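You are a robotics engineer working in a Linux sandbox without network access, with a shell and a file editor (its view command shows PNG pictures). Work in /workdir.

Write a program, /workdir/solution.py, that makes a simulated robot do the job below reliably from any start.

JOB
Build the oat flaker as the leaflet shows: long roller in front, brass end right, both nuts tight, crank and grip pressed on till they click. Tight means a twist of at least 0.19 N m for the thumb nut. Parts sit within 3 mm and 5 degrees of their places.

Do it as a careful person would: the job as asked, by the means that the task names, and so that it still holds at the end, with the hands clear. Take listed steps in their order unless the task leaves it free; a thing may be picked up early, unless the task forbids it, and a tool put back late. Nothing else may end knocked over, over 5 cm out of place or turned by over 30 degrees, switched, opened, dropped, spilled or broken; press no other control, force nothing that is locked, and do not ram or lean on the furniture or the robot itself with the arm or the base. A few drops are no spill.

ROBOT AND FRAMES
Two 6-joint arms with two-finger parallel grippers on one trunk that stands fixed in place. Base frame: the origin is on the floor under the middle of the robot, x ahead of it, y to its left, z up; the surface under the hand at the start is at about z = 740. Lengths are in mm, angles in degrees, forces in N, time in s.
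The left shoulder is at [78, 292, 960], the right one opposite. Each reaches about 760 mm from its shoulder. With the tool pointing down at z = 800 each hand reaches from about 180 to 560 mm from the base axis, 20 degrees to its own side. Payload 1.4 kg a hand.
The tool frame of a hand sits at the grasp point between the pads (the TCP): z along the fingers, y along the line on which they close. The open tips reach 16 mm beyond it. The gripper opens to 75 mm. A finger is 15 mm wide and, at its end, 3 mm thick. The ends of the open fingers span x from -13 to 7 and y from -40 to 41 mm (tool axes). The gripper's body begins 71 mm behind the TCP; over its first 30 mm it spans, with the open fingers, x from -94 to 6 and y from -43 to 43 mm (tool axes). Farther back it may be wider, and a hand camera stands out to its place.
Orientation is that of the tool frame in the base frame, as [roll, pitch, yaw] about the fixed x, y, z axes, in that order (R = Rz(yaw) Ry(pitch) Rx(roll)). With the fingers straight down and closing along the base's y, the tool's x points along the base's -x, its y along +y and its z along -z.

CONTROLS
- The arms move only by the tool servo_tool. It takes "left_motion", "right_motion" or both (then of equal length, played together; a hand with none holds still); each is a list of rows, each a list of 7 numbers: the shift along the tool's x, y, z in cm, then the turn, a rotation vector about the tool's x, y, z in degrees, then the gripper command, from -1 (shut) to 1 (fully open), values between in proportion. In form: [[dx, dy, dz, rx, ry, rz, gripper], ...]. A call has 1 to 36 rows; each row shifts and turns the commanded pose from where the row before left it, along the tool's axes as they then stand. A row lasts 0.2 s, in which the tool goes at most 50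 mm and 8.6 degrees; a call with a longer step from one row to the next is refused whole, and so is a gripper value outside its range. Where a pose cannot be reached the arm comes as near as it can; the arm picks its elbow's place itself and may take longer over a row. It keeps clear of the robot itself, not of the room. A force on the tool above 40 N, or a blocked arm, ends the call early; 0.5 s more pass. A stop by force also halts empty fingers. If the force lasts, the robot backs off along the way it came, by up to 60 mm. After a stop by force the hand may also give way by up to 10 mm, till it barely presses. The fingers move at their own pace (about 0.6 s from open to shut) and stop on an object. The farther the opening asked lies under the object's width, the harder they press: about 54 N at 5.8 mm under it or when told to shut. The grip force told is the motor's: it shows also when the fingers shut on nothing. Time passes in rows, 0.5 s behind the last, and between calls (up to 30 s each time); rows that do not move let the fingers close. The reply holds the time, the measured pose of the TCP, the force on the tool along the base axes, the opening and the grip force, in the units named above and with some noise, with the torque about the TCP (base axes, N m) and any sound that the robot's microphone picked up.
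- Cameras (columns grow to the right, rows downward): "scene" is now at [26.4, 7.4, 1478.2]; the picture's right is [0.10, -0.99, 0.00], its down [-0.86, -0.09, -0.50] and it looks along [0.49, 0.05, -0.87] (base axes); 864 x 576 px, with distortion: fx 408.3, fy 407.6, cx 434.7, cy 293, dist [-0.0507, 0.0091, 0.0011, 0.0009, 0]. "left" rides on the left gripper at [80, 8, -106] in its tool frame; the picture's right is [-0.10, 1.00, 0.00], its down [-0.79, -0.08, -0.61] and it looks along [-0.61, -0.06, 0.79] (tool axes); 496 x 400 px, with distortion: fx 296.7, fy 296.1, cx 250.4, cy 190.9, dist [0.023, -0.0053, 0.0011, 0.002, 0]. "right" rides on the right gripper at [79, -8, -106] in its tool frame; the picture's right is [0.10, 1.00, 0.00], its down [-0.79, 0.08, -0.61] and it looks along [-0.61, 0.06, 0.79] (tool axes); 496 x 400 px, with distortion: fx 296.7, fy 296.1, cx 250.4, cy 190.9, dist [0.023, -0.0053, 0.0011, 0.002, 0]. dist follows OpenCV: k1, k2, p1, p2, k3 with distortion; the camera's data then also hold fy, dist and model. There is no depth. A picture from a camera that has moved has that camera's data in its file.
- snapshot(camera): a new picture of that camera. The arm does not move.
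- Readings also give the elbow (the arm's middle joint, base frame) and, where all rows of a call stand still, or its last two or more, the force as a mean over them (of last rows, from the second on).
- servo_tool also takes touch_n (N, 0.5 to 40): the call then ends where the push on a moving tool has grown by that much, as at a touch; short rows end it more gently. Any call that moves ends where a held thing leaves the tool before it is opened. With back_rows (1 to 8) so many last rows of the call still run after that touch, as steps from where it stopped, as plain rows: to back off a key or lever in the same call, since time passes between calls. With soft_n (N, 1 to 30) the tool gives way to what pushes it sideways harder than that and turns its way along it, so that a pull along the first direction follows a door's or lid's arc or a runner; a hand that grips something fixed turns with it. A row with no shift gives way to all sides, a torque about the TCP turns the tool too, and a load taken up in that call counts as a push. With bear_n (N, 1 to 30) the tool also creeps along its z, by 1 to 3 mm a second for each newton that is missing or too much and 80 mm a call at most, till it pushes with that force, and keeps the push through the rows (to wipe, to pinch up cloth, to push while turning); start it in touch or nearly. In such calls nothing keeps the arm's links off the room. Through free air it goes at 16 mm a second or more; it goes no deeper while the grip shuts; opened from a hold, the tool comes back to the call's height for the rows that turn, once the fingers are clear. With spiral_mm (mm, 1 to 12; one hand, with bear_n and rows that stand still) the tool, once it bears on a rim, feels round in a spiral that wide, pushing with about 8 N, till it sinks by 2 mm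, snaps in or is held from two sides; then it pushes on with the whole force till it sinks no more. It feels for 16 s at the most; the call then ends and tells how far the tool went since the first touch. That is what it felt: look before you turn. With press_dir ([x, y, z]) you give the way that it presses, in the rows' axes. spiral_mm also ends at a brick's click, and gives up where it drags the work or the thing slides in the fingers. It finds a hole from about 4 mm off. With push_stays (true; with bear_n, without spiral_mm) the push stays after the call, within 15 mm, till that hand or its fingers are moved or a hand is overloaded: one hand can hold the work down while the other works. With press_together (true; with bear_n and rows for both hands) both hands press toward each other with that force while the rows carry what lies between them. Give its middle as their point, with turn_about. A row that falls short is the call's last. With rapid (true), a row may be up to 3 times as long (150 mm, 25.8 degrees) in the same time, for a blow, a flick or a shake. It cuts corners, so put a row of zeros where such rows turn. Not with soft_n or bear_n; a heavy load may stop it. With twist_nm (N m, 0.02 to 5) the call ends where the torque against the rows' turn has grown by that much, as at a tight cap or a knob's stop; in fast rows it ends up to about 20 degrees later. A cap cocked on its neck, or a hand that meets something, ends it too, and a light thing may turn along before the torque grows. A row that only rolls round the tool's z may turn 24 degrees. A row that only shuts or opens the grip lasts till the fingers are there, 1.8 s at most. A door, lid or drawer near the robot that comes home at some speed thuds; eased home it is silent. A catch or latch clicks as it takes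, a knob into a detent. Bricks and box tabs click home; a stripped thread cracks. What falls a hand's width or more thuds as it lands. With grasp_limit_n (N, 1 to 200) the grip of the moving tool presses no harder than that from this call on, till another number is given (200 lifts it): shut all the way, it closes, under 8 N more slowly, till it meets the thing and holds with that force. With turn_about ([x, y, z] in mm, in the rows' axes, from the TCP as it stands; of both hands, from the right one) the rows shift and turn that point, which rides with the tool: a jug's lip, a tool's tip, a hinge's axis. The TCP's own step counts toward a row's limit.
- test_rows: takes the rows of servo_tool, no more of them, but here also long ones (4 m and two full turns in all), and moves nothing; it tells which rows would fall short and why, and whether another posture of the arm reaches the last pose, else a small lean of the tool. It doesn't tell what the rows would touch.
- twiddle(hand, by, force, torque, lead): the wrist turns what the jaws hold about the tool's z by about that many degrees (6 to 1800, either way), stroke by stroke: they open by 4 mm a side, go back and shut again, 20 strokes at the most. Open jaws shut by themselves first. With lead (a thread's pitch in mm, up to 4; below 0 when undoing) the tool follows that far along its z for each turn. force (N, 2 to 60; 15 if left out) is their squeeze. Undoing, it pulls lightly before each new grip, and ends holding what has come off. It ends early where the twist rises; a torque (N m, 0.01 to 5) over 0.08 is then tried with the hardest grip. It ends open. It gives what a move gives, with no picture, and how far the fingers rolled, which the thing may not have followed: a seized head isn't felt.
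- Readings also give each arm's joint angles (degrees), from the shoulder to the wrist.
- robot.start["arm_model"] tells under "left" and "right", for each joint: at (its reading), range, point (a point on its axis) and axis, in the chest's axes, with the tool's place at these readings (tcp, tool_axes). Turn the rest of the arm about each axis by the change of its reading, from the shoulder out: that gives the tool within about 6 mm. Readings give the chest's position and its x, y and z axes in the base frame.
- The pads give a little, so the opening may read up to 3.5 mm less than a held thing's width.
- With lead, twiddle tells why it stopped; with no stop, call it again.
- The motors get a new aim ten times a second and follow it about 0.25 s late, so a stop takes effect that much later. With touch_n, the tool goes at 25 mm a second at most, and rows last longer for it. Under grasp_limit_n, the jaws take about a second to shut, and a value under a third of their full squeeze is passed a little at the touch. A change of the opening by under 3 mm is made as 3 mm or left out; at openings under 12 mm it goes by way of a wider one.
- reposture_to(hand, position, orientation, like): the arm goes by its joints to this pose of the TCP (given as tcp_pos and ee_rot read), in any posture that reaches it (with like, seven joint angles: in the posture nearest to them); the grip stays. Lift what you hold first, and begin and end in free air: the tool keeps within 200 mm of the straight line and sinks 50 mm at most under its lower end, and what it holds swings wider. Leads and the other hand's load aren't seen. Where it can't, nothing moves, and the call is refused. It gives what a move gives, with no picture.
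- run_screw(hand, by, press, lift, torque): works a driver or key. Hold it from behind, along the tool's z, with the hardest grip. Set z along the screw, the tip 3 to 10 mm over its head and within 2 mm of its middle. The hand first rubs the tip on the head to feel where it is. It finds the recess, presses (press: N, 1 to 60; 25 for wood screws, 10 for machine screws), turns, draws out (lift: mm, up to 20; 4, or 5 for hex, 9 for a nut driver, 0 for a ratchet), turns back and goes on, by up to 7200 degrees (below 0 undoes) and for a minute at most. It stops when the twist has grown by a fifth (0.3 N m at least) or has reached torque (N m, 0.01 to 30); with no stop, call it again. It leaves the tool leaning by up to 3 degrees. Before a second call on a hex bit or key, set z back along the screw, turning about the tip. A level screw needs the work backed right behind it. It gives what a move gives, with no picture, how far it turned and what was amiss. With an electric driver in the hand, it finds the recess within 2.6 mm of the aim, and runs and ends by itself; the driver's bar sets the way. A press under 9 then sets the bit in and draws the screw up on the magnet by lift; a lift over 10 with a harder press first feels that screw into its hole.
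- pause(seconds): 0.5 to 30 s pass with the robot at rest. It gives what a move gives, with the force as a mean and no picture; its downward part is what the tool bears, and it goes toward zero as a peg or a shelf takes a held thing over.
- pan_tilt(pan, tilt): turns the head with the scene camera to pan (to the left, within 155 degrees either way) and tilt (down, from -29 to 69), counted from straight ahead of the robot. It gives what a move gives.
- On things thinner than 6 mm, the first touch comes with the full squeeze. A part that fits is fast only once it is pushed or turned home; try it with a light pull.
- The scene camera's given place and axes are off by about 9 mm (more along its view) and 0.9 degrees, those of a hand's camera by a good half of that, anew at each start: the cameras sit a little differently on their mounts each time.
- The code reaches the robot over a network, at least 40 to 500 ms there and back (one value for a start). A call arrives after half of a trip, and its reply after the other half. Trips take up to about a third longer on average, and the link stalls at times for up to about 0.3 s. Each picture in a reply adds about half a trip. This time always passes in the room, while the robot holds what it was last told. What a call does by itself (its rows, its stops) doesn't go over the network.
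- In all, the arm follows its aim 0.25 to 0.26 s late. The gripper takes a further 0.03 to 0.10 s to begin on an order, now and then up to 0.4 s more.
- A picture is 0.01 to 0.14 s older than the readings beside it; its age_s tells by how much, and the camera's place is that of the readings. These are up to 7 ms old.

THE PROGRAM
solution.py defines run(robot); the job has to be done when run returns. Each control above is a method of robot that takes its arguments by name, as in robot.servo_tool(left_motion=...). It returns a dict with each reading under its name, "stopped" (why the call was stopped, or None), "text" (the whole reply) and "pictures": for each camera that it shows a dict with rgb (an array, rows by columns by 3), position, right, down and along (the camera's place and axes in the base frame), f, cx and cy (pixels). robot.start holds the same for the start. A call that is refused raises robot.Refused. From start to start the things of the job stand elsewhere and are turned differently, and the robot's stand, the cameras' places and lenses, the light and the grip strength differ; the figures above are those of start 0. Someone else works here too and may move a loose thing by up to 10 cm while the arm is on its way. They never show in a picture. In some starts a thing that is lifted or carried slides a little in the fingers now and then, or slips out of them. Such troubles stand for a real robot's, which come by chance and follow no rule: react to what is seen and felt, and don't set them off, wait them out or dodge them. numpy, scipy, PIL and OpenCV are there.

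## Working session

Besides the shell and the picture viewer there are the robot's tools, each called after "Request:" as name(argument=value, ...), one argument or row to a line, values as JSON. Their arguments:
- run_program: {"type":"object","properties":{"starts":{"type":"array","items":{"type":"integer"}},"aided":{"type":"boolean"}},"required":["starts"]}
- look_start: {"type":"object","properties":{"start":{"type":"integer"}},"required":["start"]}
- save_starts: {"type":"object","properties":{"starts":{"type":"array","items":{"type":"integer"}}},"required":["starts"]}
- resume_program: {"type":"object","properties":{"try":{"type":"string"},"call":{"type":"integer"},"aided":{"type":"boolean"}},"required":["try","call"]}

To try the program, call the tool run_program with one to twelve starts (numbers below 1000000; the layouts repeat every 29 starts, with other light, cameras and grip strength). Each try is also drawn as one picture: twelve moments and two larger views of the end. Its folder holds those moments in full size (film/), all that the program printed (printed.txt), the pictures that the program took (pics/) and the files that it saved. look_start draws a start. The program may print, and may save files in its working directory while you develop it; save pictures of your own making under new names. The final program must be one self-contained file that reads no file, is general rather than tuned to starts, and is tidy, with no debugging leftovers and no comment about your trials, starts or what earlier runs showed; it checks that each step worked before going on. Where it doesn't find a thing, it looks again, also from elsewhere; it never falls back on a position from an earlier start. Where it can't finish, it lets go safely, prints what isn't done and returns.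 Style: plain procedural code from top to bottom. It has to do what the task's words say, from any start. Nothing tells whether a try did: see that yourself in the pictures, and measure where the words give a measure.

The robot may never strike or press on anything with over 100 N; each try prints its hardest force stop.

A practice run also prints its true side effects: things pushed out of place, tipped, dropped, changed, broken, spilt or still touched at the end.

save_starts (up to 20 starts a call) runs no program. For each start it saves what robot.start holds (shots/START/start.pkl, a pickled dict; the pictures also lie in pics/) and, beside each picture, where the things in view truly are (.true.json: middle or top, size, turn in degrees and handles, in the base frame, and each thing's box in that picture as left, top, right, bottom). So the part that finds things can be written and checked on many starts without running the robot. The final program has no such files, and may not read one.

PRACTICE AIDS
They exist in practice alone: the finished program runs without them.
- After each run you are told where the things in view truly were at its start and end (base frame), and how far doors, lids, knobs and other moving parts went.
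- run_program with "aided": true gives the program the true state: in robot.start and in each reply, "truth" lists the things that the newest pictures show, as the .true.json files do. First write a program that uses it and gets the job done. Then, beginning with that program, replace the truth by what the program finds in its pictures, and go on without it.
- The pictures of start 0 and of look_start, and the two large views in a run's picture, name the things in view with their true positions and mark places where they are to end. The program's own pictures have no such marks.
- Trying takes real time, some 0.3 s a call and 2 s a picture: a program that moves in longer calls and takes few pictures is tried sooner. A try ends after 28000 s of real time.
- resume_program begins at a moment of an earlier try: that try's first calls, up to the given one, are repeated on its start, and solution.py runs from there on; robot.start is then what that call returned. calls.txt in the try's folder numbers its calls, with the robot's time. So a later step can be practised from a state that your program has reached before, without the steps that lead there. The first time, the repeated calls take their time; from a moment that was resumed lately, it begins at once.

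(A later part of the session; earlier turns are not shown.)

View /tmp/m.png

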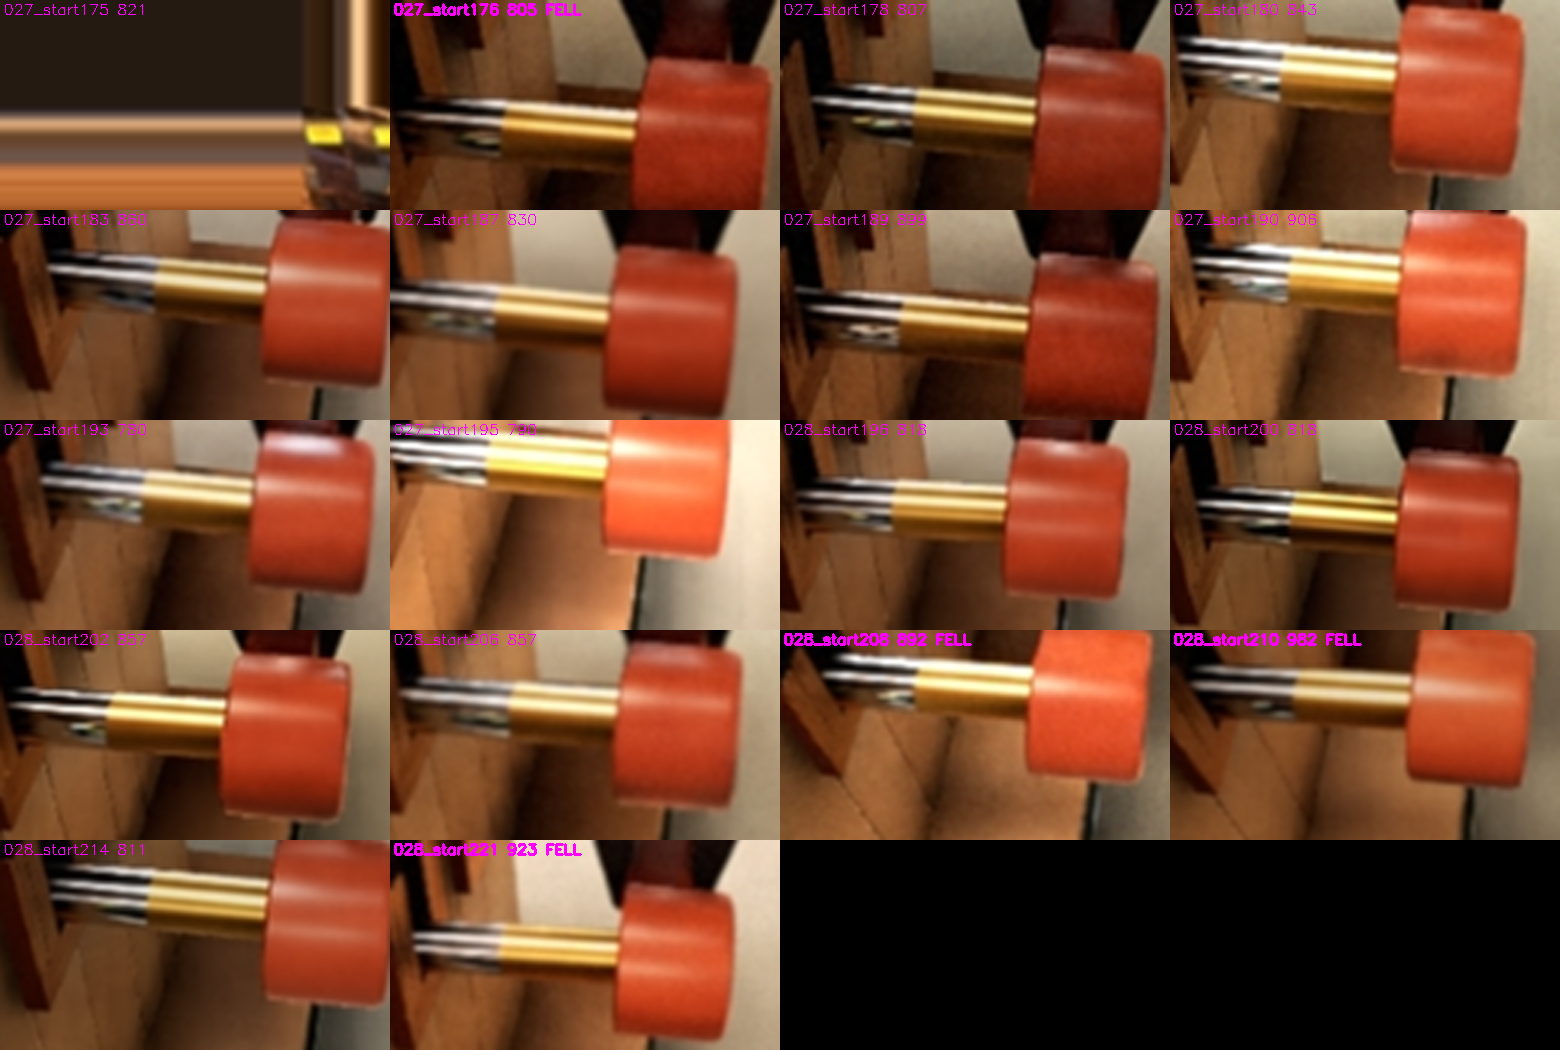

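```bash
cd /workdir; ls; ls src dev; wc -l src/*.py solution.py
```

```text
dev
pics
runs
shots
solution.py
src
start0
tr.py
dev:
a5.py
after_21.py
after_g.py
after_k.py
after_survey.py
all.sh
base.py
basefit.py
basefit2.py
best.py
blind.py
build.py
c.py
cl.py
clr.py
cr.py
cr2.py
cr3.py
cr4.py
crop.py
dims.py
ds.py
e1.py
e2.py
e3.py
e4.py
e5.py
ed.py
ehead.py
ends.py
fake.py
fake2.py
fing.py
fing2.py
geo.py
gin.py
high.py
kin.py
kin2.py
lay.py
lens.py
lg.sh
lib0.py
mc.py
mo.py
models.py
mont.py
multi.py
nuts.py
off.py
oor.py
ov.py
par.pkl
pm.py
pm2.py
rc.py
rec.py
runlist.txt
seat.py
seq.py
shown.py
slips.py
stage.py
states
sv.py
t.py
t1.py
t2.py
t3.py
top.py
trace.txt
undef.py
wrap.py

src:
a_geom.py
b_model.py
c_arm.py
c_parts.py
d_belief.py
e_vision.py
f_find.py
g_move.py
h_plan.py
i_look.py
j_handle.py
k_base.py
l_job.py
   164 src/a_geom.py
    49 src/b_model.py
    75 src/c_arm.py
   116 src/c_parts.py
   158 src/d_belief.py
   220 src/e_vision.py
   293 src/f_find.py
   273 src/g_move.py
   248 src/h_plan.py
   154 src/i_look.py
   481 src/j_handle.py
   145 src/k_base.py
   304 src/l_job.py
  2669 solution.py
  5349 total
```

```bash
cd /workdir; cat src/l_job.py
```

```text
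# ------------------------------------------------------------------ the steps of the leaflet

NUT_OPENING = 36.0
NUT_TORQUE = 0.33
NUT_CLUTCH = 15.0
GRIP_SEAT = shift(10.2, 0, -62.7)
CRANK_ROOM = hull_of([box((88, 290), (-70, 35), (0, 60))], 8.0)
FINGERTIPS = np.array([(x, y, 16.0) for x in (-5, 6.3) for y in (-3, 3)])


def mount(robot, kind, host, seat, gates):
    """Fetches a part and sets it down into its seat on the host."""
    fit = fetch_for(robot, kind, host, seat, gates)
    insert(robot, fit)
    let_go(robot, fit)
    check_seated(robot, fit["hand"], fit["name"], seat, Z)


def mount_bearing(robot, side, back):
    cheek = min((name for name in things if things[name]["kind"] == "cheek"), key=lambda name: -side * things[name]["local"][0, 3])
    mount(robot, "bearing", cheek, shift(0, 18.6 * back * np.sign(things[cheek]["local"][1, 1]), 75.4), [30])


def nut_stroke(name, seat):
    """The hand that can turn a nut farthest in one go, and the tool's poses on the base for that stroke."""
    strokes = []
    for hand, tilt in itertools.product(HANDS, (0, 8, 15)):
        world = surroundings(hand, (name,), PARKED[OTHER[hand]])
        grasps = sorted((seat @ shift(z=11) @ turn(2, angle) @ DOWN @ turn(1, -tilt) @ shift(0.5, 0, -11) for angle in range(0, 360, 6)),
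                        key=lambda grasp: joints_for(hand, where("base") @ grasp)[5])

        def is_good(grasp):
            T = where("base") @ grasp
            return min(slack(hand, T), slack(hand, shift(z=22) @ T) + 2) > 4 and room(robot_shapes(hand, T, NUT_OPENING), world, 2) >= 2

        runs = [list(run) for good, run in itertools.groupby(grasps, is_good) if good]
        strokes += [(len(run) - tilt / 4, hand, run) for run in runs if len(run) > 4]
    if not strokes:
        raise Mishap("there is no room to turn the %s" % name)
    return max(strokes, key=lambda stroke: stroke[0])[1:]


def twist_felt(hand):
    return arms[hand]["torque"] @ Z


def tighten(robot, hand, end):
    """Twists a firmly held nut ever harder, going no farther than the tool pose `end`. Returns the twist that it bore, in N m."""
    felt = []
    for torque in range(650, 1400, 60):
        T = where(hand)
        play_joints(robot, {hand: [bearing_on(hand, T, T[:3, 3], 0 * Z, -torque * Z)] * 5})
        felt = felt[-2:] + [twist_felt(hand)]
        log("TIGHTEN", torque, "%.2f" % twist_felt(hand), tw(inv(T) @ where(hand)), arms[hand]["force"], arms[hand]["width"])
        if len(felt) == 3 and not NUT_TORQUE / 2 < np.mean(felt) < NUT_TORQUE or gap(where(hand), end)[1] < 10:
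            break
    relax(robot, hand)
    return sum(felt) / 3


def run_down(robot, name, seat):
    """Screws a nut down, stroke by stroke, in a light grip that slips when the nut is home, and then tightens it.
    Returns the hand."""
    hand, grasps = nut_stroke(name, seat)
    hold, home = dict(hand=hand, opening=NUT_OPENING, way=22 * Z), False
    log("STROKE", hand, len(grasps) * 6)
    reach_for(robot, name, hold, inv(things[name]["local"]) @ grasps[0])
    for _ in range(10 + 900 // len(grasps)):
        poses = [where("base") @ grasp for grasp in grasps]
        set_opening(robot, hand, 0, 200 if home else NUT_CLUTCH)
        if not 20 < arms[hand]["width"] < 27:
            raise Mishap("the fingers missed the %s" % name)
        if home:
            borne = tighten(robot, hand, poses[-1])
            if borne >= NUT_TORQUE:
                print("%s: tight, at a twist of %.2f N m" % (name, borne))
                draw_back(robot, hold)
                return hand
        else:
            play_joints(robot, {hand: [bearing_on(hand, T, T[:3, 3], -1.5 * Z) for T in poses]})
        felt = twist_felt(hand)
        log("TURNED", "%.2f" % felt, tw(inv(poses[-1]) @ where(hand)), arms[hand]["force"], arms[hand]["width"])
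        set_opening(robot, hand, NUT_OPENING)
        reached = np.argmin([gap(T, where(hand))[1] for T in poses])
        play_joints(robot, {hand: [joint_aim(hand, T) for T in poses[reached::-1]]})
        view = look(robot, hand)
        track_loose(view, "base")
        track(view, name, name, spread((0.1, 0.1, 0.7), 0.1), EYE)
        home = not home and (felt > 0.15 or things[name]["local"][2, 3] < seat[2, 3] - 0.3)
        log("NUT", tw(inv(seat) @ things[name]["local"]))
        settle(robot, hand, where("base") @ grasps[0], 1.5, 1.5)
    raise Mishap("the %s would not go tight" % name)


def screw_nut(robot, side):
    """Sets a nut on its rod and turns it down till it is tight."""
    seat = shift(45 * side, 0, 137.9)
    if not things[spare("nut")[0]]["parent"]:
        fit = fetch_for(robot, "nut", "base", seat, [10.1], home=6.5)
        insert(robot, fit)
        let_go(robot, fit)
    name = spare("nut")[0]
    spot_on(robot, nearest_hand(middle_of(name)), name, [shift(z=height) @ seat for height in (5, 2, 8)], spread((0.7, 0.7, 1.5), 1.5))
    check_seated(robot, run_down(robot, name, seat), name, seat, Z)


def find_swing(robot):
    """Looks how far the crank has swung about its shaft. Returns the picture."""
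    hub = shift(*things["crank"]["local"][:3, 3] * X)
    park(robot, "left")
    for far, aside in ((240, 35), (280, 10), (240, 60)):
        view = look_at(robot, "right", apply(where("base"), (105, -5, 75)), far, aside)
        track_loose(view, "base")
        if find_among(view, "crank", "long", [hub @ turn(0, angle) for angle in (0, 15, 30, 45, 60, 75, 90, 105, -15, -30)],
                      spread((2, 0.4, 0.4), (6, 1.5, 1.5))):
            log("SWING", tw(inv(where("base")) @ where("crank")), "on long", tw(things["crank"]["local"]))
            return view
    if not things["crank"]["placed"]:
        lose("crank")
    raise Mishap("the crank is not to be seen on its shaft")


def press_pose(hand, name, point, way):
    """The pose in which shut fingertips lie on a point of a part, to push it along a way with the least strain on the wrist."""
    poses = np.array([frame(point, np.cross(Y + Z, way), way) @ turn(1, dip) @ turn(0, swing) @ turn(2, roll)
                      for dip in range(-40, 41, 8) for swing in range(-40, 41, 8) for roll in range(0, 360, 20)])
    for T in poses:
        ahead = FINGERTIPS @ (way @ T[:3, :3])
        T[:3, 3] -= T[:3, :3] @ FINGERTIPS[ahead > ahead.max() - 0.5].mean(0)
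    strain = [np.linalg.norm(lead_for(hand, T, point, way)[3:]) for T in poses]
    cost = pose_cost(hand, poses, 0, (-30 * way, 8 * way)) + 4 * np.array(strain) + 4 * (1 - poses[:, :3, 2] @ way)
    worlds = [surroundings(hand, skip, PARKED[OTHER[hand]]) for skip in ((), (name, things[name]["parent"]))]
    for k, in ranked(cost, 500):
        if all(room(robot_shapes(hand, shift(*way * ahead) @ poses[k], 0), worlds[int(ahead > 0)], 4) >= 4 for ahead in (-30, -12, 1)):
            return poses[k]
    raise Mishap("there is no room to press on the %s" % name)


def touch(robot, hand, name, point, way):
    """Lays shut fingertips on a point of a part. Returns the tool's pose and that point, as they are then known."""
    grasp, point = inv(where(name)) @ press_pose(hand, name, point, way), apply(inv(where(name)), point)
    travel_shut(robot, hand, shift(*-30 * way) @ where(name) @ grasp)
    for before in (14, 7):
        track_loose(look(robot, hand), "base")
        settle(robot, hand, shift(*-before * way) @ where(name) @ grasp)
    glide(robot, hand, shift(*way) @ where(name) @ grasp, 2)
    return where(name) @ grasp, apply(where(name), point)


def press_home(robot, name, end):
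    """Holds the work down with the left hand and presses on the end of a part with the right, ever harder, till it clicks."""
    down, along = where("base")[:3, :3] @ (0.34, 0, -0.94), -where("base")[:3, 0]
    rest, spot = touch(robot, "left", "deck", apply(where("base"), (-25, -38, 137.9)), down)
    T, point = touch(robot, "right", name, apply(where(name), end * X), along)
    play_joints(robot, {"left": [bearing_on("left", rest, spot, force * down) for force in range(3, 25, 3)]})
    log("BRACED", arms["left"]["force"], tw(inv(rest) @ where("left")), "tool", inv(where("base"))[:3, :3] @ T[:3, 2] * 10)
    for force in range(4, 42, 3):
        if belief["clicked"] or -arms["right"]["force"] @ along > 34 or (where("right") - T)[:3, 3] @ along > 14:
            break
        play_joints(robot, {"right": [bearing_on("right", T, point, (force - less) * along) for less in (2, 1, 0, 0)]})
        log("PRESS", force, inv(where("base"))[:3, :3] @ (where("right") - T)[:3, 3], tw(inv(T) @ where("right"))[3:],
            inv(where("base"))[:3, :3] @ arms["right"]["force"], "left", arms["left"]["force"], belief["clicked"])
    for hand in HANDS[::-1]:
        relax(robot, hand)
        glide(robot, hand, arms[hand]["exit"], 6)
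    loosen("long", spread((1, 0.1, 0.1), 0.1))
    track_loose(look(robot, "right"), "base", 2)
    park(robot, "left")


def click_on(robot, name, end):
    """Sees to it that a part that is on its pin has clicked home."""
    for _ in range(3):
        view = find_swing(robot)
        if name == "grip" and not find_among(view, name, "crank", [shift(out) @ GRIP_SEAT for out in (2, 0, 5, 10)], spread((2, 0.4, 0.4), 1.5)):
            lose(name)
            raise Mishap("the grip is not to be seen on its pin")
        if belief["clicked"]:
            print("%s: clicked home" % name)
            return
        press_home(robot, name, end)
    raise Mishap("the %s did not click" % name)


def slip_on(robot, name, host, seat, gate, **wishes):
    """Fetches a part and slips it onto its pin as far as it goes lightly."""
    fit = fetch_for(robot, name, host, seat, [gate], X, 3.0, **wishes)
    belief["clicked"] = False
    insert(robot, fit)
    let_go(robot, fit)


def mount_crank(robot):
    if not things["crank"]["parent"]:
        clear(robot, CRANK_ROOM, where("base"), "crank")
        regauge("long", nearest_alike(PARTS["long"], where("long"), where("base")))
        loosen("long", spread((1.2, 0.1, 0.1), 0.1))
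        slip_on(robot, "crank", "long", shift(86), 12, likes=np.array([turn(0, angle) for angle in range(0, 91, 15)]))
    click_on(robot, "crank", 15.4)
    things["crank"]["placed"] = True


def mount_grip(robot):
    if not things["grip"]["parent"]:
        slip_on(robot, "grip", "crank", GRIP_SEAT, 17.6)
    click_on(robot, "grip", 47)
    check_seated(robot, "right", "grip", GRIP_SEAT, X)


def start_box(robot, seat, short):
    """Sets the box between the cheeks as far as a hand that holds its front wall can go under the deck.
    The hand's camera then looks past the work, so it is first turned toward it."""
    seat = shift(y=-short) @ seat
    fit = dict(fetch_for(robot, "box", "base", shift(z=6) @ seat, [106 - short, 7], -Y), leeway=14.0, push=2.0)
    hand = fit["hand"]
    T, world = tool_over(fit, 126 - short), surroundings(hand)
    turned = [T @ upright(T, 0 * Z) @ turn(2, angle) @ inv(upright(T, 0 * Z)) for angle in range(-30, 31, 6)]
    turned = [U for U in turned if slack(hand, U) > 1 and room(load_of(hand, U) + robot_shapes(hand, U, 4), world, 7) >= 7]
    travel(robot, hand, max(turned, key=lambda U: (U @ MOUNT[hand])[:3, 2] @ inward(fit), default=T))
    for _ in range(2):
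        inspect(robot, fit)
    insert(robot, fit)
    if arms[hand]["holds"]:
        fit["local"] = shift(y=1.0, z=-1) @ seat
        glide(robot, hand, tool_over(fit, 0), 1.5)
    let_go(robot, fit)
    spot_on(robot, hand, "box", [seat], spread((0.7, 4, 0.3), (0.3, 0.3, 1)))


def slide_box(robot):
    """Starts the box from the front and pushes it to the stop bar with a fingertip on its knob."""
    seat = shift(0, 0.9, 18.7)
    if not things["box"]["parent"]:
        start_box(robot, seat, 59.5)
    hand, way, short = nearest_hand(middle_of("base")), where("base")[:3, 1], seat[1, 3] - things["box"]["local"][1, 3]

    def tool(left):
        tip = frame(apply(where("base") @ seat, (0, -70.5 - left, 26)), np.cross(Z, way), way)
        return tip @ turn(1, 50 + 0.48 * left) @ turn(2, 90 * SIDE[hand]) @ shift(-0.6, 0, -16)

    park(robot, OTHER[hand])
    travel_shut(robot, hand, tool(short + 18))
    track_loose(look(robot, hand), "base")
    settle(robot, hand, tool(short + 8))
    rows = [joint_aim(hand, tool(left)) for left in np.arange(short + 5, -2, -3)]
    push = lead_for(hand, tool(0), tool(0)[:3, 3], 2.5 * way)
    play_joints(robot, {hand: rows + [rows[-1] + share * push for share in (0.3, 0.6, 1, 1, 0.5, 0)]})
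    put("box", "base", shift(y=min(0, (where(hand) - tool(0))[:3, 3] @ way)) @ seat, spread(1, 0.5))
    glide(robot, hand, tool(25), 6)
    glide(robot, hand, shift(z=50) @ tool(70), 12)
    arms[hand]["exit"] = None
    check_seated(robot, hand, "box", seat, -Y)


STEPS = ([("base", place_base)]
         + [("cheek", mount, "cheek", "base", shift(45 * side, 0, 13.2), [136, 5.5]) for side in BOTH]
         + [("bearing", mount_bearing, side, back) for back in (1, -1) for side in BOTH]
         + [("short roller", mount, "short", "base", shift(0, 18.6, 100.2), [36, 22]),
            ("long roller", mount, "long", "base", shift(0, -18.6, 100.2), [36, 22])]
         + [("keeper", mount, "keeper", "base", shift(45 * side, 0, 105.2), [31, 13.3]) for side in BOTH]
         + [("deck", mount, "deck", "base", shift(0, 0, 130.2), [20.6])]
         + [("nut", screw_nut, side) for side in BOTH]
         + [("crank", mount_crank), ("grip", mount_grip),
            ("hopper", mount, "hopper", "deck", shift(z=1.2), [6.5]),
            ("lid", mount, "lid", "hopper", shift(z=80.5), [7.5]), ("box", slide_box)])


def attempt(robot, label, step, *details):
    """Does a step, starting it anew after a mishap. Returns whether it got done."""
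    for arm in arms.values():
        arm["shunned"].clear()
    for _ in range(14):
        try:
            recover(robot)
            step(robot, *details)
            return True
        except (Mishap, robot.Refused, ValueError, LookupError) as trouble:
            print("%s: %s" % (label, trouble))
            for hand in HANDS:
                shun(hand, where(hand))
    return False


def withdraw(robot):
    for hand in HANDS:
        park(robot, hand, 75)


def do_step(robot, step, *details):
    refresh(robot)
    step(robot, *details)


def run(robot):
    begin(robot)
    left = list(STEPS)
    if attempt(robot, "finding the parts", survey):
        while left and attempt(robot, left[0][0], do_step, *left[0][1:]):
            left.pop(0)
    belief["reserved"].clear()
    attempt(robot, "drawing back", withdraw)
    print("not done: " + ", ".join(step[0] for step in left) if left else "done")
```

```bash
cd /workdir; cat src/j_handle.py
```

```text
# ------------------------------------------------------------------ handling parts

IN_HAND = spread((0.4, 0.1, 0.4), (0.15, 0.7, 0.15))
SLID = spread((6.5, 0.4, 6.5), (0.6, 6, 0.6))
LANE = hull_of([box((-40, 220), 80, (0, 60))], 8.0)


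def track_held(view, name):
    """Fits a part in the fingers, where it may have slid down."""
    local, down = things[name]["local"], where(things[name]["parent"])[2, :3] * (-1, 0, -1)
    return track(view, name, name, IN_HAND, inv(local), (shift(*14 * down) @ local, SLID))


def is_in_place(robot, hand, name):
    """Looks at a part with a hand's camera. If it is not where it was believed to be, looks for it round there."""
    view, root, point = look(robot, hand), root_of(name), middle_of(name)
    confirm(view, [other for other in near(point, 110) if root_of(other) != root])
    if track_loose(view, root) or shown(view, name) < 70 or things[name]["vouched"] or things[name]["parent"] in HANDS:
        return not turn_about(view, name, 0.25)
    if len(members_of(root)) > 1:
        track_loose(look_at(robot, hand, point, 300), root, 8)
    elif not search(view, name, point, 130) and not search(look_at(robot, hand, point, 300), name, point, 150):
        belief["phantoms"].append((things[name]["kind"], where(name)))
        lose(name)
    things[name]["vouched"] = things[name]["found"] and np.linalg.norm(middle_of(name) - point) < 3
    return False


def check_place(robot, hand, name):
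    if not is_in_place(robot, hand, name):
        raise Mishap("the %s was not where it had been seen" % name)


def examine(robot, name):
    """Looks at a loose part from close by, along its axis, to tell how it lies and which way round."""
    thing, point = things[name], middle_of(name)
    shape, hand = PARTS[thing["kind"]], nearest_hand(point)
    spin = shape["spin"] or 0
    axis, length = where(name)[:3, spin], shape["high"][spin]
    aside = (heading(axis) - heading(point - shoulder(hand)[:3, 3]) + 90) % 180 - 90
    park(robot, OTHER[hand])
    view = look_at(robot, hand, point, 150 + 1.5 * shape["radius"], np.clip(aside, -60, 60) * (abs(axis[2]) < 0.5))
    confirm(view, [other for other in near(point, 110) if other != name])
    thing["fell"], level = True, apply(where(name), shape["points"])[:, 2].min() - TABLE
    if not search(view, name, point, 35, level=level * (level > 14)):
        check_place(robot, hand, name)
    T, reverse = inv(camera_of(view)) @ where(name), where(name) @ shift(*2 * shape["mid"]) @ turn(1, 180)
    if thing["kind"] == "bearing":
        find_among(view, name, None, [where(name), reverse], spread(1, 1))
    if thing["kind"] in ("grip", "nut"):
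        end = length * (inv(T)[spin, 3] > length / 2)
        bore, rim = (np.mean([look_up(view["rgb"][None], 0, pixels(view, apply(T, ring(spin, (0, 0), radius, end)))) for radius in radii])
                     for radii in ((0.7, 1.5, 2.3), (6, 7, 8)))
        log("BORE end", end, "ratio %.2f" % (bore / rim), "eye", inv(T)[:3, 3])
        if (bore < 0.45 * rim) == (end > 0):
            regauge(name, reverse)
    thing["examined"] = True


def outside(hold, T):
    """The pose on a hold's way out from the tool pose T at which the open hand is well clear."""
    hand, world = hold["hand"], surroundings(hold["hand"])
    poses = [shift(*hold["way"] * share) @ T for share in (1.0, 1.5, 2.0, 2.5)]
    rooms = [room(robot_shapes(hand, U, hold["opening"]), world, 15) if slack(hand, U) > 0 else -1 for U in poses]
    return poses[np.argmax(np.array(rooms) - 1.5 * np.arange(4) - 99 * (np.minimum.accumulate(rooms) < 2))]


def reach_for(robot, name, hold, grasp):
    """Brings the open fingers round a part; `grasp` is the tool's pose in the part's frame."""
    hand = hold["hand"]
    if not arms[OTHER[hand]]["holds"]:
        park(robot, OTHER[hand])
    travel(robot, hand, outside(hold, where(name) @ grasp), hold["opening"])
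    arms[hand]["hold"] = hold
    for share in (0.55, 0.0):
        check_place(robot, hand, name)
        T = where(name) @ grasp
        if slack(hand, T) < -2 or room(robot_shapes(hand, T, hold["opening"]), surroundings(hand), 0, TABLE - 1) < -0.5:
            raise Mishap("the %s has to be taken another way" % name)
        settle(robot, hand, shift(*hold["way"] * share) @ T, 3.0 if share else 1.3, 2.0 if share else 1.0)


def draw_back(robot, hold):
    """Opens a hand where it is and draws it back."""
    hand = hold["hand"]
    arms[hand].update(holds=None, span=0.0, exit=outside(hold, where(hand)))
    set_opening(robot, hand, hold["opening"])
    glide(robot, hand, arms[hand]["exit"], 10)
    note_trail(hand)


def note_miss(name, grasp):
    """After a grasp has failed, like ones are shunned. A part that is missed twice running has to be looked for anew."""
    thing, shape = things[name], PARTS[things[name]["kind"]]
    shape["grasps"]["cost"] += [0.8 * (distance < 12 and angle < 35) for distance, angle in (gap(T, grasp) for T in shape["grasps"]["pose"])]
    loosen(name, 8 * ON_TABLE, upright(where(name), shape["centre"]))
    if thing["missed"] and thing["parent"] not in HANDS:
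        lose(name)
    thing["missed"] = not thing["missed"]


def take(robot, name, hold, out, giver=None):
    """Grasps a part and draws it out of its place, or has the other hand give up its hold on it."""
    hand, shape = hold["hand"], PARTS[things[name]["kind"]]
    arm, (grasp, width, fault) = arms[hand], (grasps_of(shape)[key][hold["g"]] for key in ("pose", "width", "fault"))
    regauge(name, nearest_alike(shape, where(name), hold["pose"]))
    reach_for(robot, name, hold, grasp)
    set_opening(robot, hand, 0)
    things[name]["vouched"] = False
    if arm["width"] < 0.3 or fault < LOOSE and not width - 4.5 < arm["width"] < width + 2.5:
        note_miss(name, grasp)
        raise Mishap("the fingers missed the %s" % name)
    things[name]["missed"] = False
    attach(name, hand)
    if fault < LOOSE:
        loosen(name, spread((0.5, 3, 0.5), (3, 1.0, 3)), inv(things[name]["local"]))
        expect(name, inv(grasp), spread((30, 0.25, 30), (0.6, 45, 0.6)), inv(things[name]["local"]))
    else:
        loosen(name, spread(2, 10), inv(things[name]["local"]))
    arm.update(holds=name, span=width if fault < LOOSE else arm["width"], exit=shift(*out) @ where(hand))
    if giver:
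        draw_back(robot, giver)
        park(robot, giver["hand"])
    for _ in range(2):
        if gap(where(hand), arm["exit"])[0] > 6:
            glide(robot, hand, arm["exit"], 8)
            note_trail(hand)
    track_held(look(robot, hand), name)


def set_down(robot, name, hold):
    """Puts the part that a hand holds on the table."""
    hand, shape = hold["hand"], PARTS[things[name]["kind"]]

    def tool(height):
        return shift(z=height) @ hold["pose"] @ inv(things[name]["local"])

    travel(robot, hand, tool(25))
    view = look(robot, hand)
    track_held(view, name)
    confirm(view, near(hold["pose"][:3, 3], 130))
    settle(robot, hand, tool(20), 3.0, 2.0)
    glide(robot, hand, tool(-5), 4)
    offset = apply(where(name), shape["centre"]) - apply(hold["pose"], shape["centre"])
    lay(name, shift(*offset[:2]) @ hold.get("lands", hold["pose"]), 2.0, 3.0)
    things[name].update(fell=True, examined=things[name]["examined"] or not things[name]["fell"] and things[name]["kind"] != "grip")
    draw_back(robot, hold)
    is_in_place(robot, hand, name)


def way_out(name):
    """How a part is first lifted or drawn out."""
    thing = things[name]
    if thing["parent"]:
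        way, free_at = thing["out"]
        return way * max((free_at - where(name)[:3, 3]) @ way, 20)
    return Z * (45 if thing["kind"] in ("long", "short") else 25)


def hand_over(robot, name, finals):
    """Gets a part into one of the final holds by way of the other hand. Returns that hold, or None if there is no such way."""
    start = stance(name, where(name), way_out(name))
    holds = meeting(name, start, finals)
    if not holds:
        return None
    first, giver, taker, final = holds
    take(robot, name, first, start["out"])
    for move in (travel, settle):
        move(robot, giver["hand"], giver["pose"] @ inv(things[name]["local"]))
        if not track_held(look(robot, giver["hand"]), name):
            loosen(name, 4 * IN_HAND, inv(things[name]["local"]))
    take(robot, name, taker, 0 * Z, giver)
    return final


def move_aside(robot, names, finals=(), turn_over=False):
    """Puts the first of these parts that can be moved down elsewhere. Returns whether there was one."""
    for name in names:
        start = stance(name, where(name), way_out(name))
        holds = stopover(name, start, finals, turn_over)
        if holds:
            take(robot, name, holds[0], start["out"])
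            set_down(robot, name, holds[1])
            return True
    return False


def in_the_way(shape, poses, berth):
    return [name for name in loose_things() if name not in ("base", "leaflet")
            and min(clearance(shape, T, PARTS[things[name]["kind"]], where(name), berth) for T in poses) < berth]


def clear(robot, shape, T, but):
    """Keeps a room free from now on, and moves all loose parts but one out of it. Returns how many were moved."""
    belief["reserved"].append((shape, T))
    return sum(move_aside(robot, [name]) for name in in_the_way(shape, [T], 1) if name not in (but, *FIXTURES))


def uncover(robot, name):
    """Clears a lane from a part toward the nearer shoulder. Returns whether anything was moved."""
    point = middle_of(name)
    moved = clear(robot, LANE, shift(*point[:2], TABLE) @ turn(2, heading(shoulder(nearest_hand(point))[:3, 3] - point)), name)
    belief["reserved"].pop()
    return moved > 0


def put_away(robot, hand):
    """Puts down what a hand holds, wherever that can be done with the grasp that it has."""
    name, g = arms[hand]["holds"], arms[hand]["hold"]["g"]
    shape = PARTS[things[name]["kind"]]
    poses, crowding = spare_poses(name)
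    for k, in ranked(hold_costs(shape, poses, [arms[hand]["hold"]]) + crowding, 60):
        hold = is_free(name, poses[k]) and checked_hold(stance(name, poses[k]), HANDS.index(hand), g)
        if hold:
            return set_down(robot, name, hold)
    raise Mishap("there is no room to put the %s down" % name)


def recover(robot):
    """Takes both hands out of the work and empties them."""
    for hand in HANDS[::-1]:
        arm = arms[hand]
        if not arm["holds"] and arm["opening"] < 5:
            set_opening(robot, hand, arm["hold"]["opening"])
        goal, arm["exit"] = arm["exit"], None
        if goal is not None and gap(where(hand), goal)[0] > 8:
            glide(robot, hand, goal, 6)
    for hand, arm in arms.items():
        if arm["holds"]:
            park(robot, OTHER[hand])
            put_away(robot, hand)


def spare(kind):
    """The parts of a kind that are still to be placed; one that is partly in its place comes before all others."""
    names = [name for name, thing in things.items() if thing["kind"] == kind and thing["found"] and not thing["placed"]]
    if not names:
        raise Mishap("no %s is to be seen" % kind)
    return [name for name in names if things[name]["parent"]] or names


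def fetch(robot, kind, pose, out, **wishes):
    """Takes a part of a kind so that it can be brought to a pose. Returns its name and the hold at that pose.

    A hold in which the hand's camera looks past the work is only taken where no other can be had."""
    sighted = True
    for _ in range(10):
        names = sorted(spare(kind), key=lambda name: np.linalg.norm(middle_of(name) - pose[:3, 3]))
        unsure = [name for name in names if not things[name]["examined"] and not things[name]["parent"]]
        for name in names:
            if name in unsure and (things[name]["fell"] or kind == "grip"):
                examine(robot, name)
            start, end = stance(name, where(name), way_out(name)), stance(name, pose, out, fine=True, sighted=sighted, **wishes)
            holds = common_grasp(start, end)
            if holds:
                take(robot, name, holds[0], start["out"])
                return name, holds[1]
        finals, unsure = varied_holds(end), [name for name in unsure if not things[name]["examined"]]
        if finals and move_aside(robot, names, finals):
            continue
        if unsure:
            examine(robot, unsure[0])
            continue
        hold = hand_over(robot, names[0], finals)
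        if hold:
            return names[0], hold
        sighted = not sighted
        if sighted and not (move_aside(robot, names, turn_over=True) or uncover(robot, names[0]) or move_aside(robot, names)):
            break
    raise Mishap("no %s can be held as needed" % kind)


# ------------------------------------------------------------------ fitting parts together

PLAY = dict(long=spread((0.5, 0.05, 0.05), 0.05), crank=spread((0.5, 0.05, 0.05), (2, 0.1, 0.1)))


def fetch_for(robot, kind, host, seat, gates, out=Z, home=1.2, **wishes):
    """Takes a part for a seat on a host. Returns how it has to be fitted there.

    `out` leads away from the seat. The gates are the heights over it of the rims that the part has to be lined up with.
    Under the height `home` the part is in. It may stray from its way by `leeway`, and is pushed with `push` where it catches."""
    name, hold = fetch(robot, kind, where(host) @ seat, where(host)[:3, :3] @ out * (gates[0] + 22), **wishes)
    return dict(name=name, hand=hold["hand"], hold=hold, host=host, local=seat @ hold["like"], out=out, gates=gates, home=home,
                leeway=5.0, push=3.5)


def tool_over(fit, height):
    return where(fit["host"]) @ shift(*fit["out"] * height) @ fit["local"] @ inv(things[fit["name"]]["local"])


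def offset_of(fit):
    return apply(inv(where(fit["host"])), where(fit["name"])[:3, 3]) - fit["local"][:3, 3]


def height_of(fit):
    return offset_of(fit) @ fit["out"]


def is_astray(fit):
    """Whether a part has gone beside its way."""
    return np.linalg.norm(np.cross(offset_of(fit), fit["out"])) > fit["leeway"]


def inward(fit):
    return -where(fit["host"])[:3, :3] @ fit["out"]


def inspect(robot, fit):
    """Looks at a held part and at the work, with the other hand's camera too if the hand's own does not show both well.
    Returns whether the part was seen."""
    hand, name = fit["hand"], fit["name"]
    view = look(robot, hand)
    held, work = track_held(view, name), track_loose(view, "base")
    if fit["host"] in PLAY:
        track(view, fit["host"], fit["host"], PLAY[fit["host"]], EYE)
    if not (held and work and sum(shown(view, member) for member in members_of("base")) > 230):
        view = look_at(robot, OTHER[hand], where(name)[:3, 3], 250)
        track_loose(view, "base")
        held |= track_held(view, name)
        park(robot, OTHER[hand])
    return held


def lead(robot, fit, heights, push=0.0, aside=0.0, rock=0.0, swivel=0.0):
    """Aims the part at these heights over its seat, one a row, with a push behind it.

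    So that it finds its fit, it is meanwhile stirred with a fading force, and rocked and swivelled by some degrees."""
    hand, way = fit["hand"], inward(fit)
    axes = frame(where(fit["name"])[:3, 3], np.cross(way, X if abs(way[0]) < 0.7 else Y), way)
    phases, rows = dice.uniform(0, 2 * np.pi, 7), []
    for k, height in enumerate(heights):
        wave = np.sin(2 * np.pi * k / np.array([6.1, 4.6, 8.3, 6.9, 9.7, 5.3, 4.0]) + phases) * (k < len(heights) - 1)
        start = min(1, (k + 1) / 3)
        stir = start * (1 - 0.5 * k / len(heights)) * wave[:5] * (aside, aside, rock, rock, swivel)
        T = axes @ twist(spread(0, stir[2:])) @ inv(axes) @ tool_over(fit, height)
        force = axes[:3, :3] @ (*stir[:2], start * push)
        rows.append(bearing_on(hand, T, axes[:3, 3], force) + 1.3 * FRICTION * np.r_[wave[[5, 6, 6]], 0, 0, 0])
    play_joints(robot, {hand: rows})


def line_up(robot, fit, height):
    """Holds the part still, by sight, straight before its seat."""
    hand = fit["hand"]
    for _ in range(4):
        settle(robot, hand, tool_over(fit, height), tries=1)
        inspect(robot, fit)
        off = untwist(inv(where(fit["name"])) @ where(fit["host"]) @ shift(*fit["out"] * height_of(fit)) @ fit["local"])
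        if np.linalg.norm(off[:3]) < 1.1 and np.degrees(np.linalg.norm(off[3:])) < 0.8:
            return


def slide_on(robot, fit):
    """Leads a part on toward its seat, stirring it where it catches. Returns whether it came so far that it can be let go."""
    stalls, lowest = 0, np.inf
    while stalls < 3 and height_of(fit) > fit["home"] and not is_astray(fit):
        before = height_of(fit)
        lowest, gate = min(lowest, before), next((k for k, gate in enumerate(fit["gates"]) if abs(before - gate) < 2.5), None)
        if not stalls:
            goal = max(-2, before - 24, *[gate - 5 for gate in fit["gates"] if gate < before + 2])
            pace = np.clip((before - goal) / 9, 1, 3)
            lead(robot, fit, np.r_[np.arange(before - pace, goal, -pace), goal, goal, goal])
            stalls = int(before - height_of(fit) < max(1.5, min(before - goal - 3, 12)))
            continue
        if gate is None:
            lead(robot, fit, [before - 1] * 16, fit["push"] + 1.5 * (stalls - 1), 1.8, 1.2 * stalls, 1)
        else:
            lead(robot, fit, [before - 1] * 20, fit["push"], 1.2 + 0.6 * stalls, 2.0 * (stalls - 1) * (gate > 0), 2)
        stalls = 0 if lowest - height_of(fit) > 2.2 else stalls + 1
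    relax(robot, fit["hand"])
    inspect(robot, fit)
    return height_of(fit) < max(fit["home"] + 1.3, fit["gates"][-1] - 6) and not is_astray(fit)


def slide_in(robot, fit):
    """Leads a part past its gates to its seat. If it sticks or goes astray, draws it back and tries anew."""
    hand, gate = fit["hand"], fit["gates"][0]
    for _ in range(8):
        if height_of(fit) > gate - 2.5:
            line_up(robot, fit, gate + 4)
        if slide_on(robot, fit):
            return
        if is_astray(fit):
            glide(robot, hand, shift(*inward(fit) * (height_of(fit) - gate - 9)) @ where(hand), 6)
        else:
            lead(robot, fit, height_of(fit) + np.array([2, 4, 6, 8, 8]))
    things[fit["name"]].update(examined=False, fell=True)
    raise Mishap("the %s would not go in" % fit["name"])


def insert(robot, fit):
    """Carries a held part to its seat and sets it in. One that slips out close by is taken to have dropped in."""
    name, hand, gate = fit["name"], fit["hand"], fit["gates"][0]
    travel(robot, hand, tool_over(fit, gate + 22))
    if not inspect(robot, fit):
        raise Mishap("the %s has shifted in the fingers" % name)
    try:
        settle(robot, hand, tool_over(fit, gate + 8), tries=1)
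        slide_in(robot, fit)
    except Mishap:
        if things[name]["found"]:
            raise
        things[name]["found"] = True


def let_go(robot, fit):
    """Leaves a part on its host."""
    things[fit["name"]]["out"] = -inward(fit), where(fit["name"])[:3, 3] + inward(fit) * (height_of(fit) - fit["gates"][0] - 22)
    attach(fit["name"], fit["host"])
    draw_back(robot, fit["hold"])


def find_among(view, name, host, poses, sd, least=0.45):
    """Believes a part to have that one of several poses on a host which fits the picture best; the first is favoured.
    Returns whether it is seen there; if not, the belief stays as it was."""
    before, cov, covers, fits = dict(things[name]), belief["cov"], covers_for(view, name), []
    for k, local in enumerate(poses):
        belief["cov"] = cov.copy()
        put(name, host, local, sd)
        fit = judged(view, name, covers)
        fits.append((fit["trust"] + 0.02 * (k == 0), fit, local, belief["cov"]))
    _, fit, things[name]["local"], belief["cov"] = max(fits, key=lambda found: found[0])
    if fit["trust"] > least:
        take_fit(fit, fit["slope"])
        return True
    things[name].update(before)
    belief["cov"] = cov
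    return False


def find_askew(views, name, host, poses):
    """Believes a part to have the pose, widely round one of these, that fits all pictures best. Returns whether it is seen there."""
    def fits(local, sd):
        put(name, host, local, sd)
        return [judged(view, name, covers_for(view, name)) for view in views]

    found = [inv(where(host)) @ camera_of(view) @ fit["pose"]
             for local in poses for view, fit in zip(views, fits(local, spread(6, 6))) if fit["trust"] > 0.5]
    best = max(found + poses[:1], key=lambda local: sum(fit["trust"] for fit in fits(local, spread(1.5, 1.5))))
    return sum(find_among(view, name, host, [best], spread(1.5, 1.5), 0.5) for view in views) > 1


def views_of(robot, hand, name):
    """Pictures of a part on the work: from where a hand is and then, as long as more are asked for, from round about."""
    point = middle_of(name)
    for eye, aside in ((hand, None), (hand, 0), (OTHER[hand], 0), (hand, 45 * SIDE[hand])):
        if aside is not None:
            park(robot, OTHER[eye])
        view = look(robot, eye) if aside is None else look_at(robot, eye, point, 250, aside)
        track_loose(view, "base", but=name)
        yield view


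def spot_on(robot, hand, name, poses, sd):
    """Finds a part on the base in one of these poses."""
    if not any(find_among(view, name, "base", poses, sd) for view in views_of(robot, hand, name)):
        lose(name)
        raise Mishap("the %s is not where it was left" % name)


def check_seated(robot, hand, name, seat, out):
    """Makes sure by sight that a part that was let go sits in its seat. If it does not, finds how it sits."""
    host, left, views, doubts = things[name]["parent"], things[name]["local"], [], 0
    seat = nearest_alike(PARTS[things[name]["kind"]], seat, left)
    raised = [shift(*out * height) @ seat for height in (0, 3, 6, 12, 20, 28, 36)]
    for view in views_of(robot, hand, name):
        views.append(dict(view, rides="base", mount=inv(where("base")) @ camera_of(view)))
        if find_among(view, name, host, raised[:4] + [left], spread(0.6, 0.7)):
            distance, angle = gap(things[name]["local"], seat)
            if distance < 2.4 and angle < 4:
                expect(name, seat, spread(0.5, 0.5))
                things[name]["placed"] = True
                return
            doubts += 1
            if doubts > 1:
                break
    if not find_askew(views, name, host, [left] + raised):
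        lose(name)
    raise Mishap("the %s does not sit in its place" % name)
```

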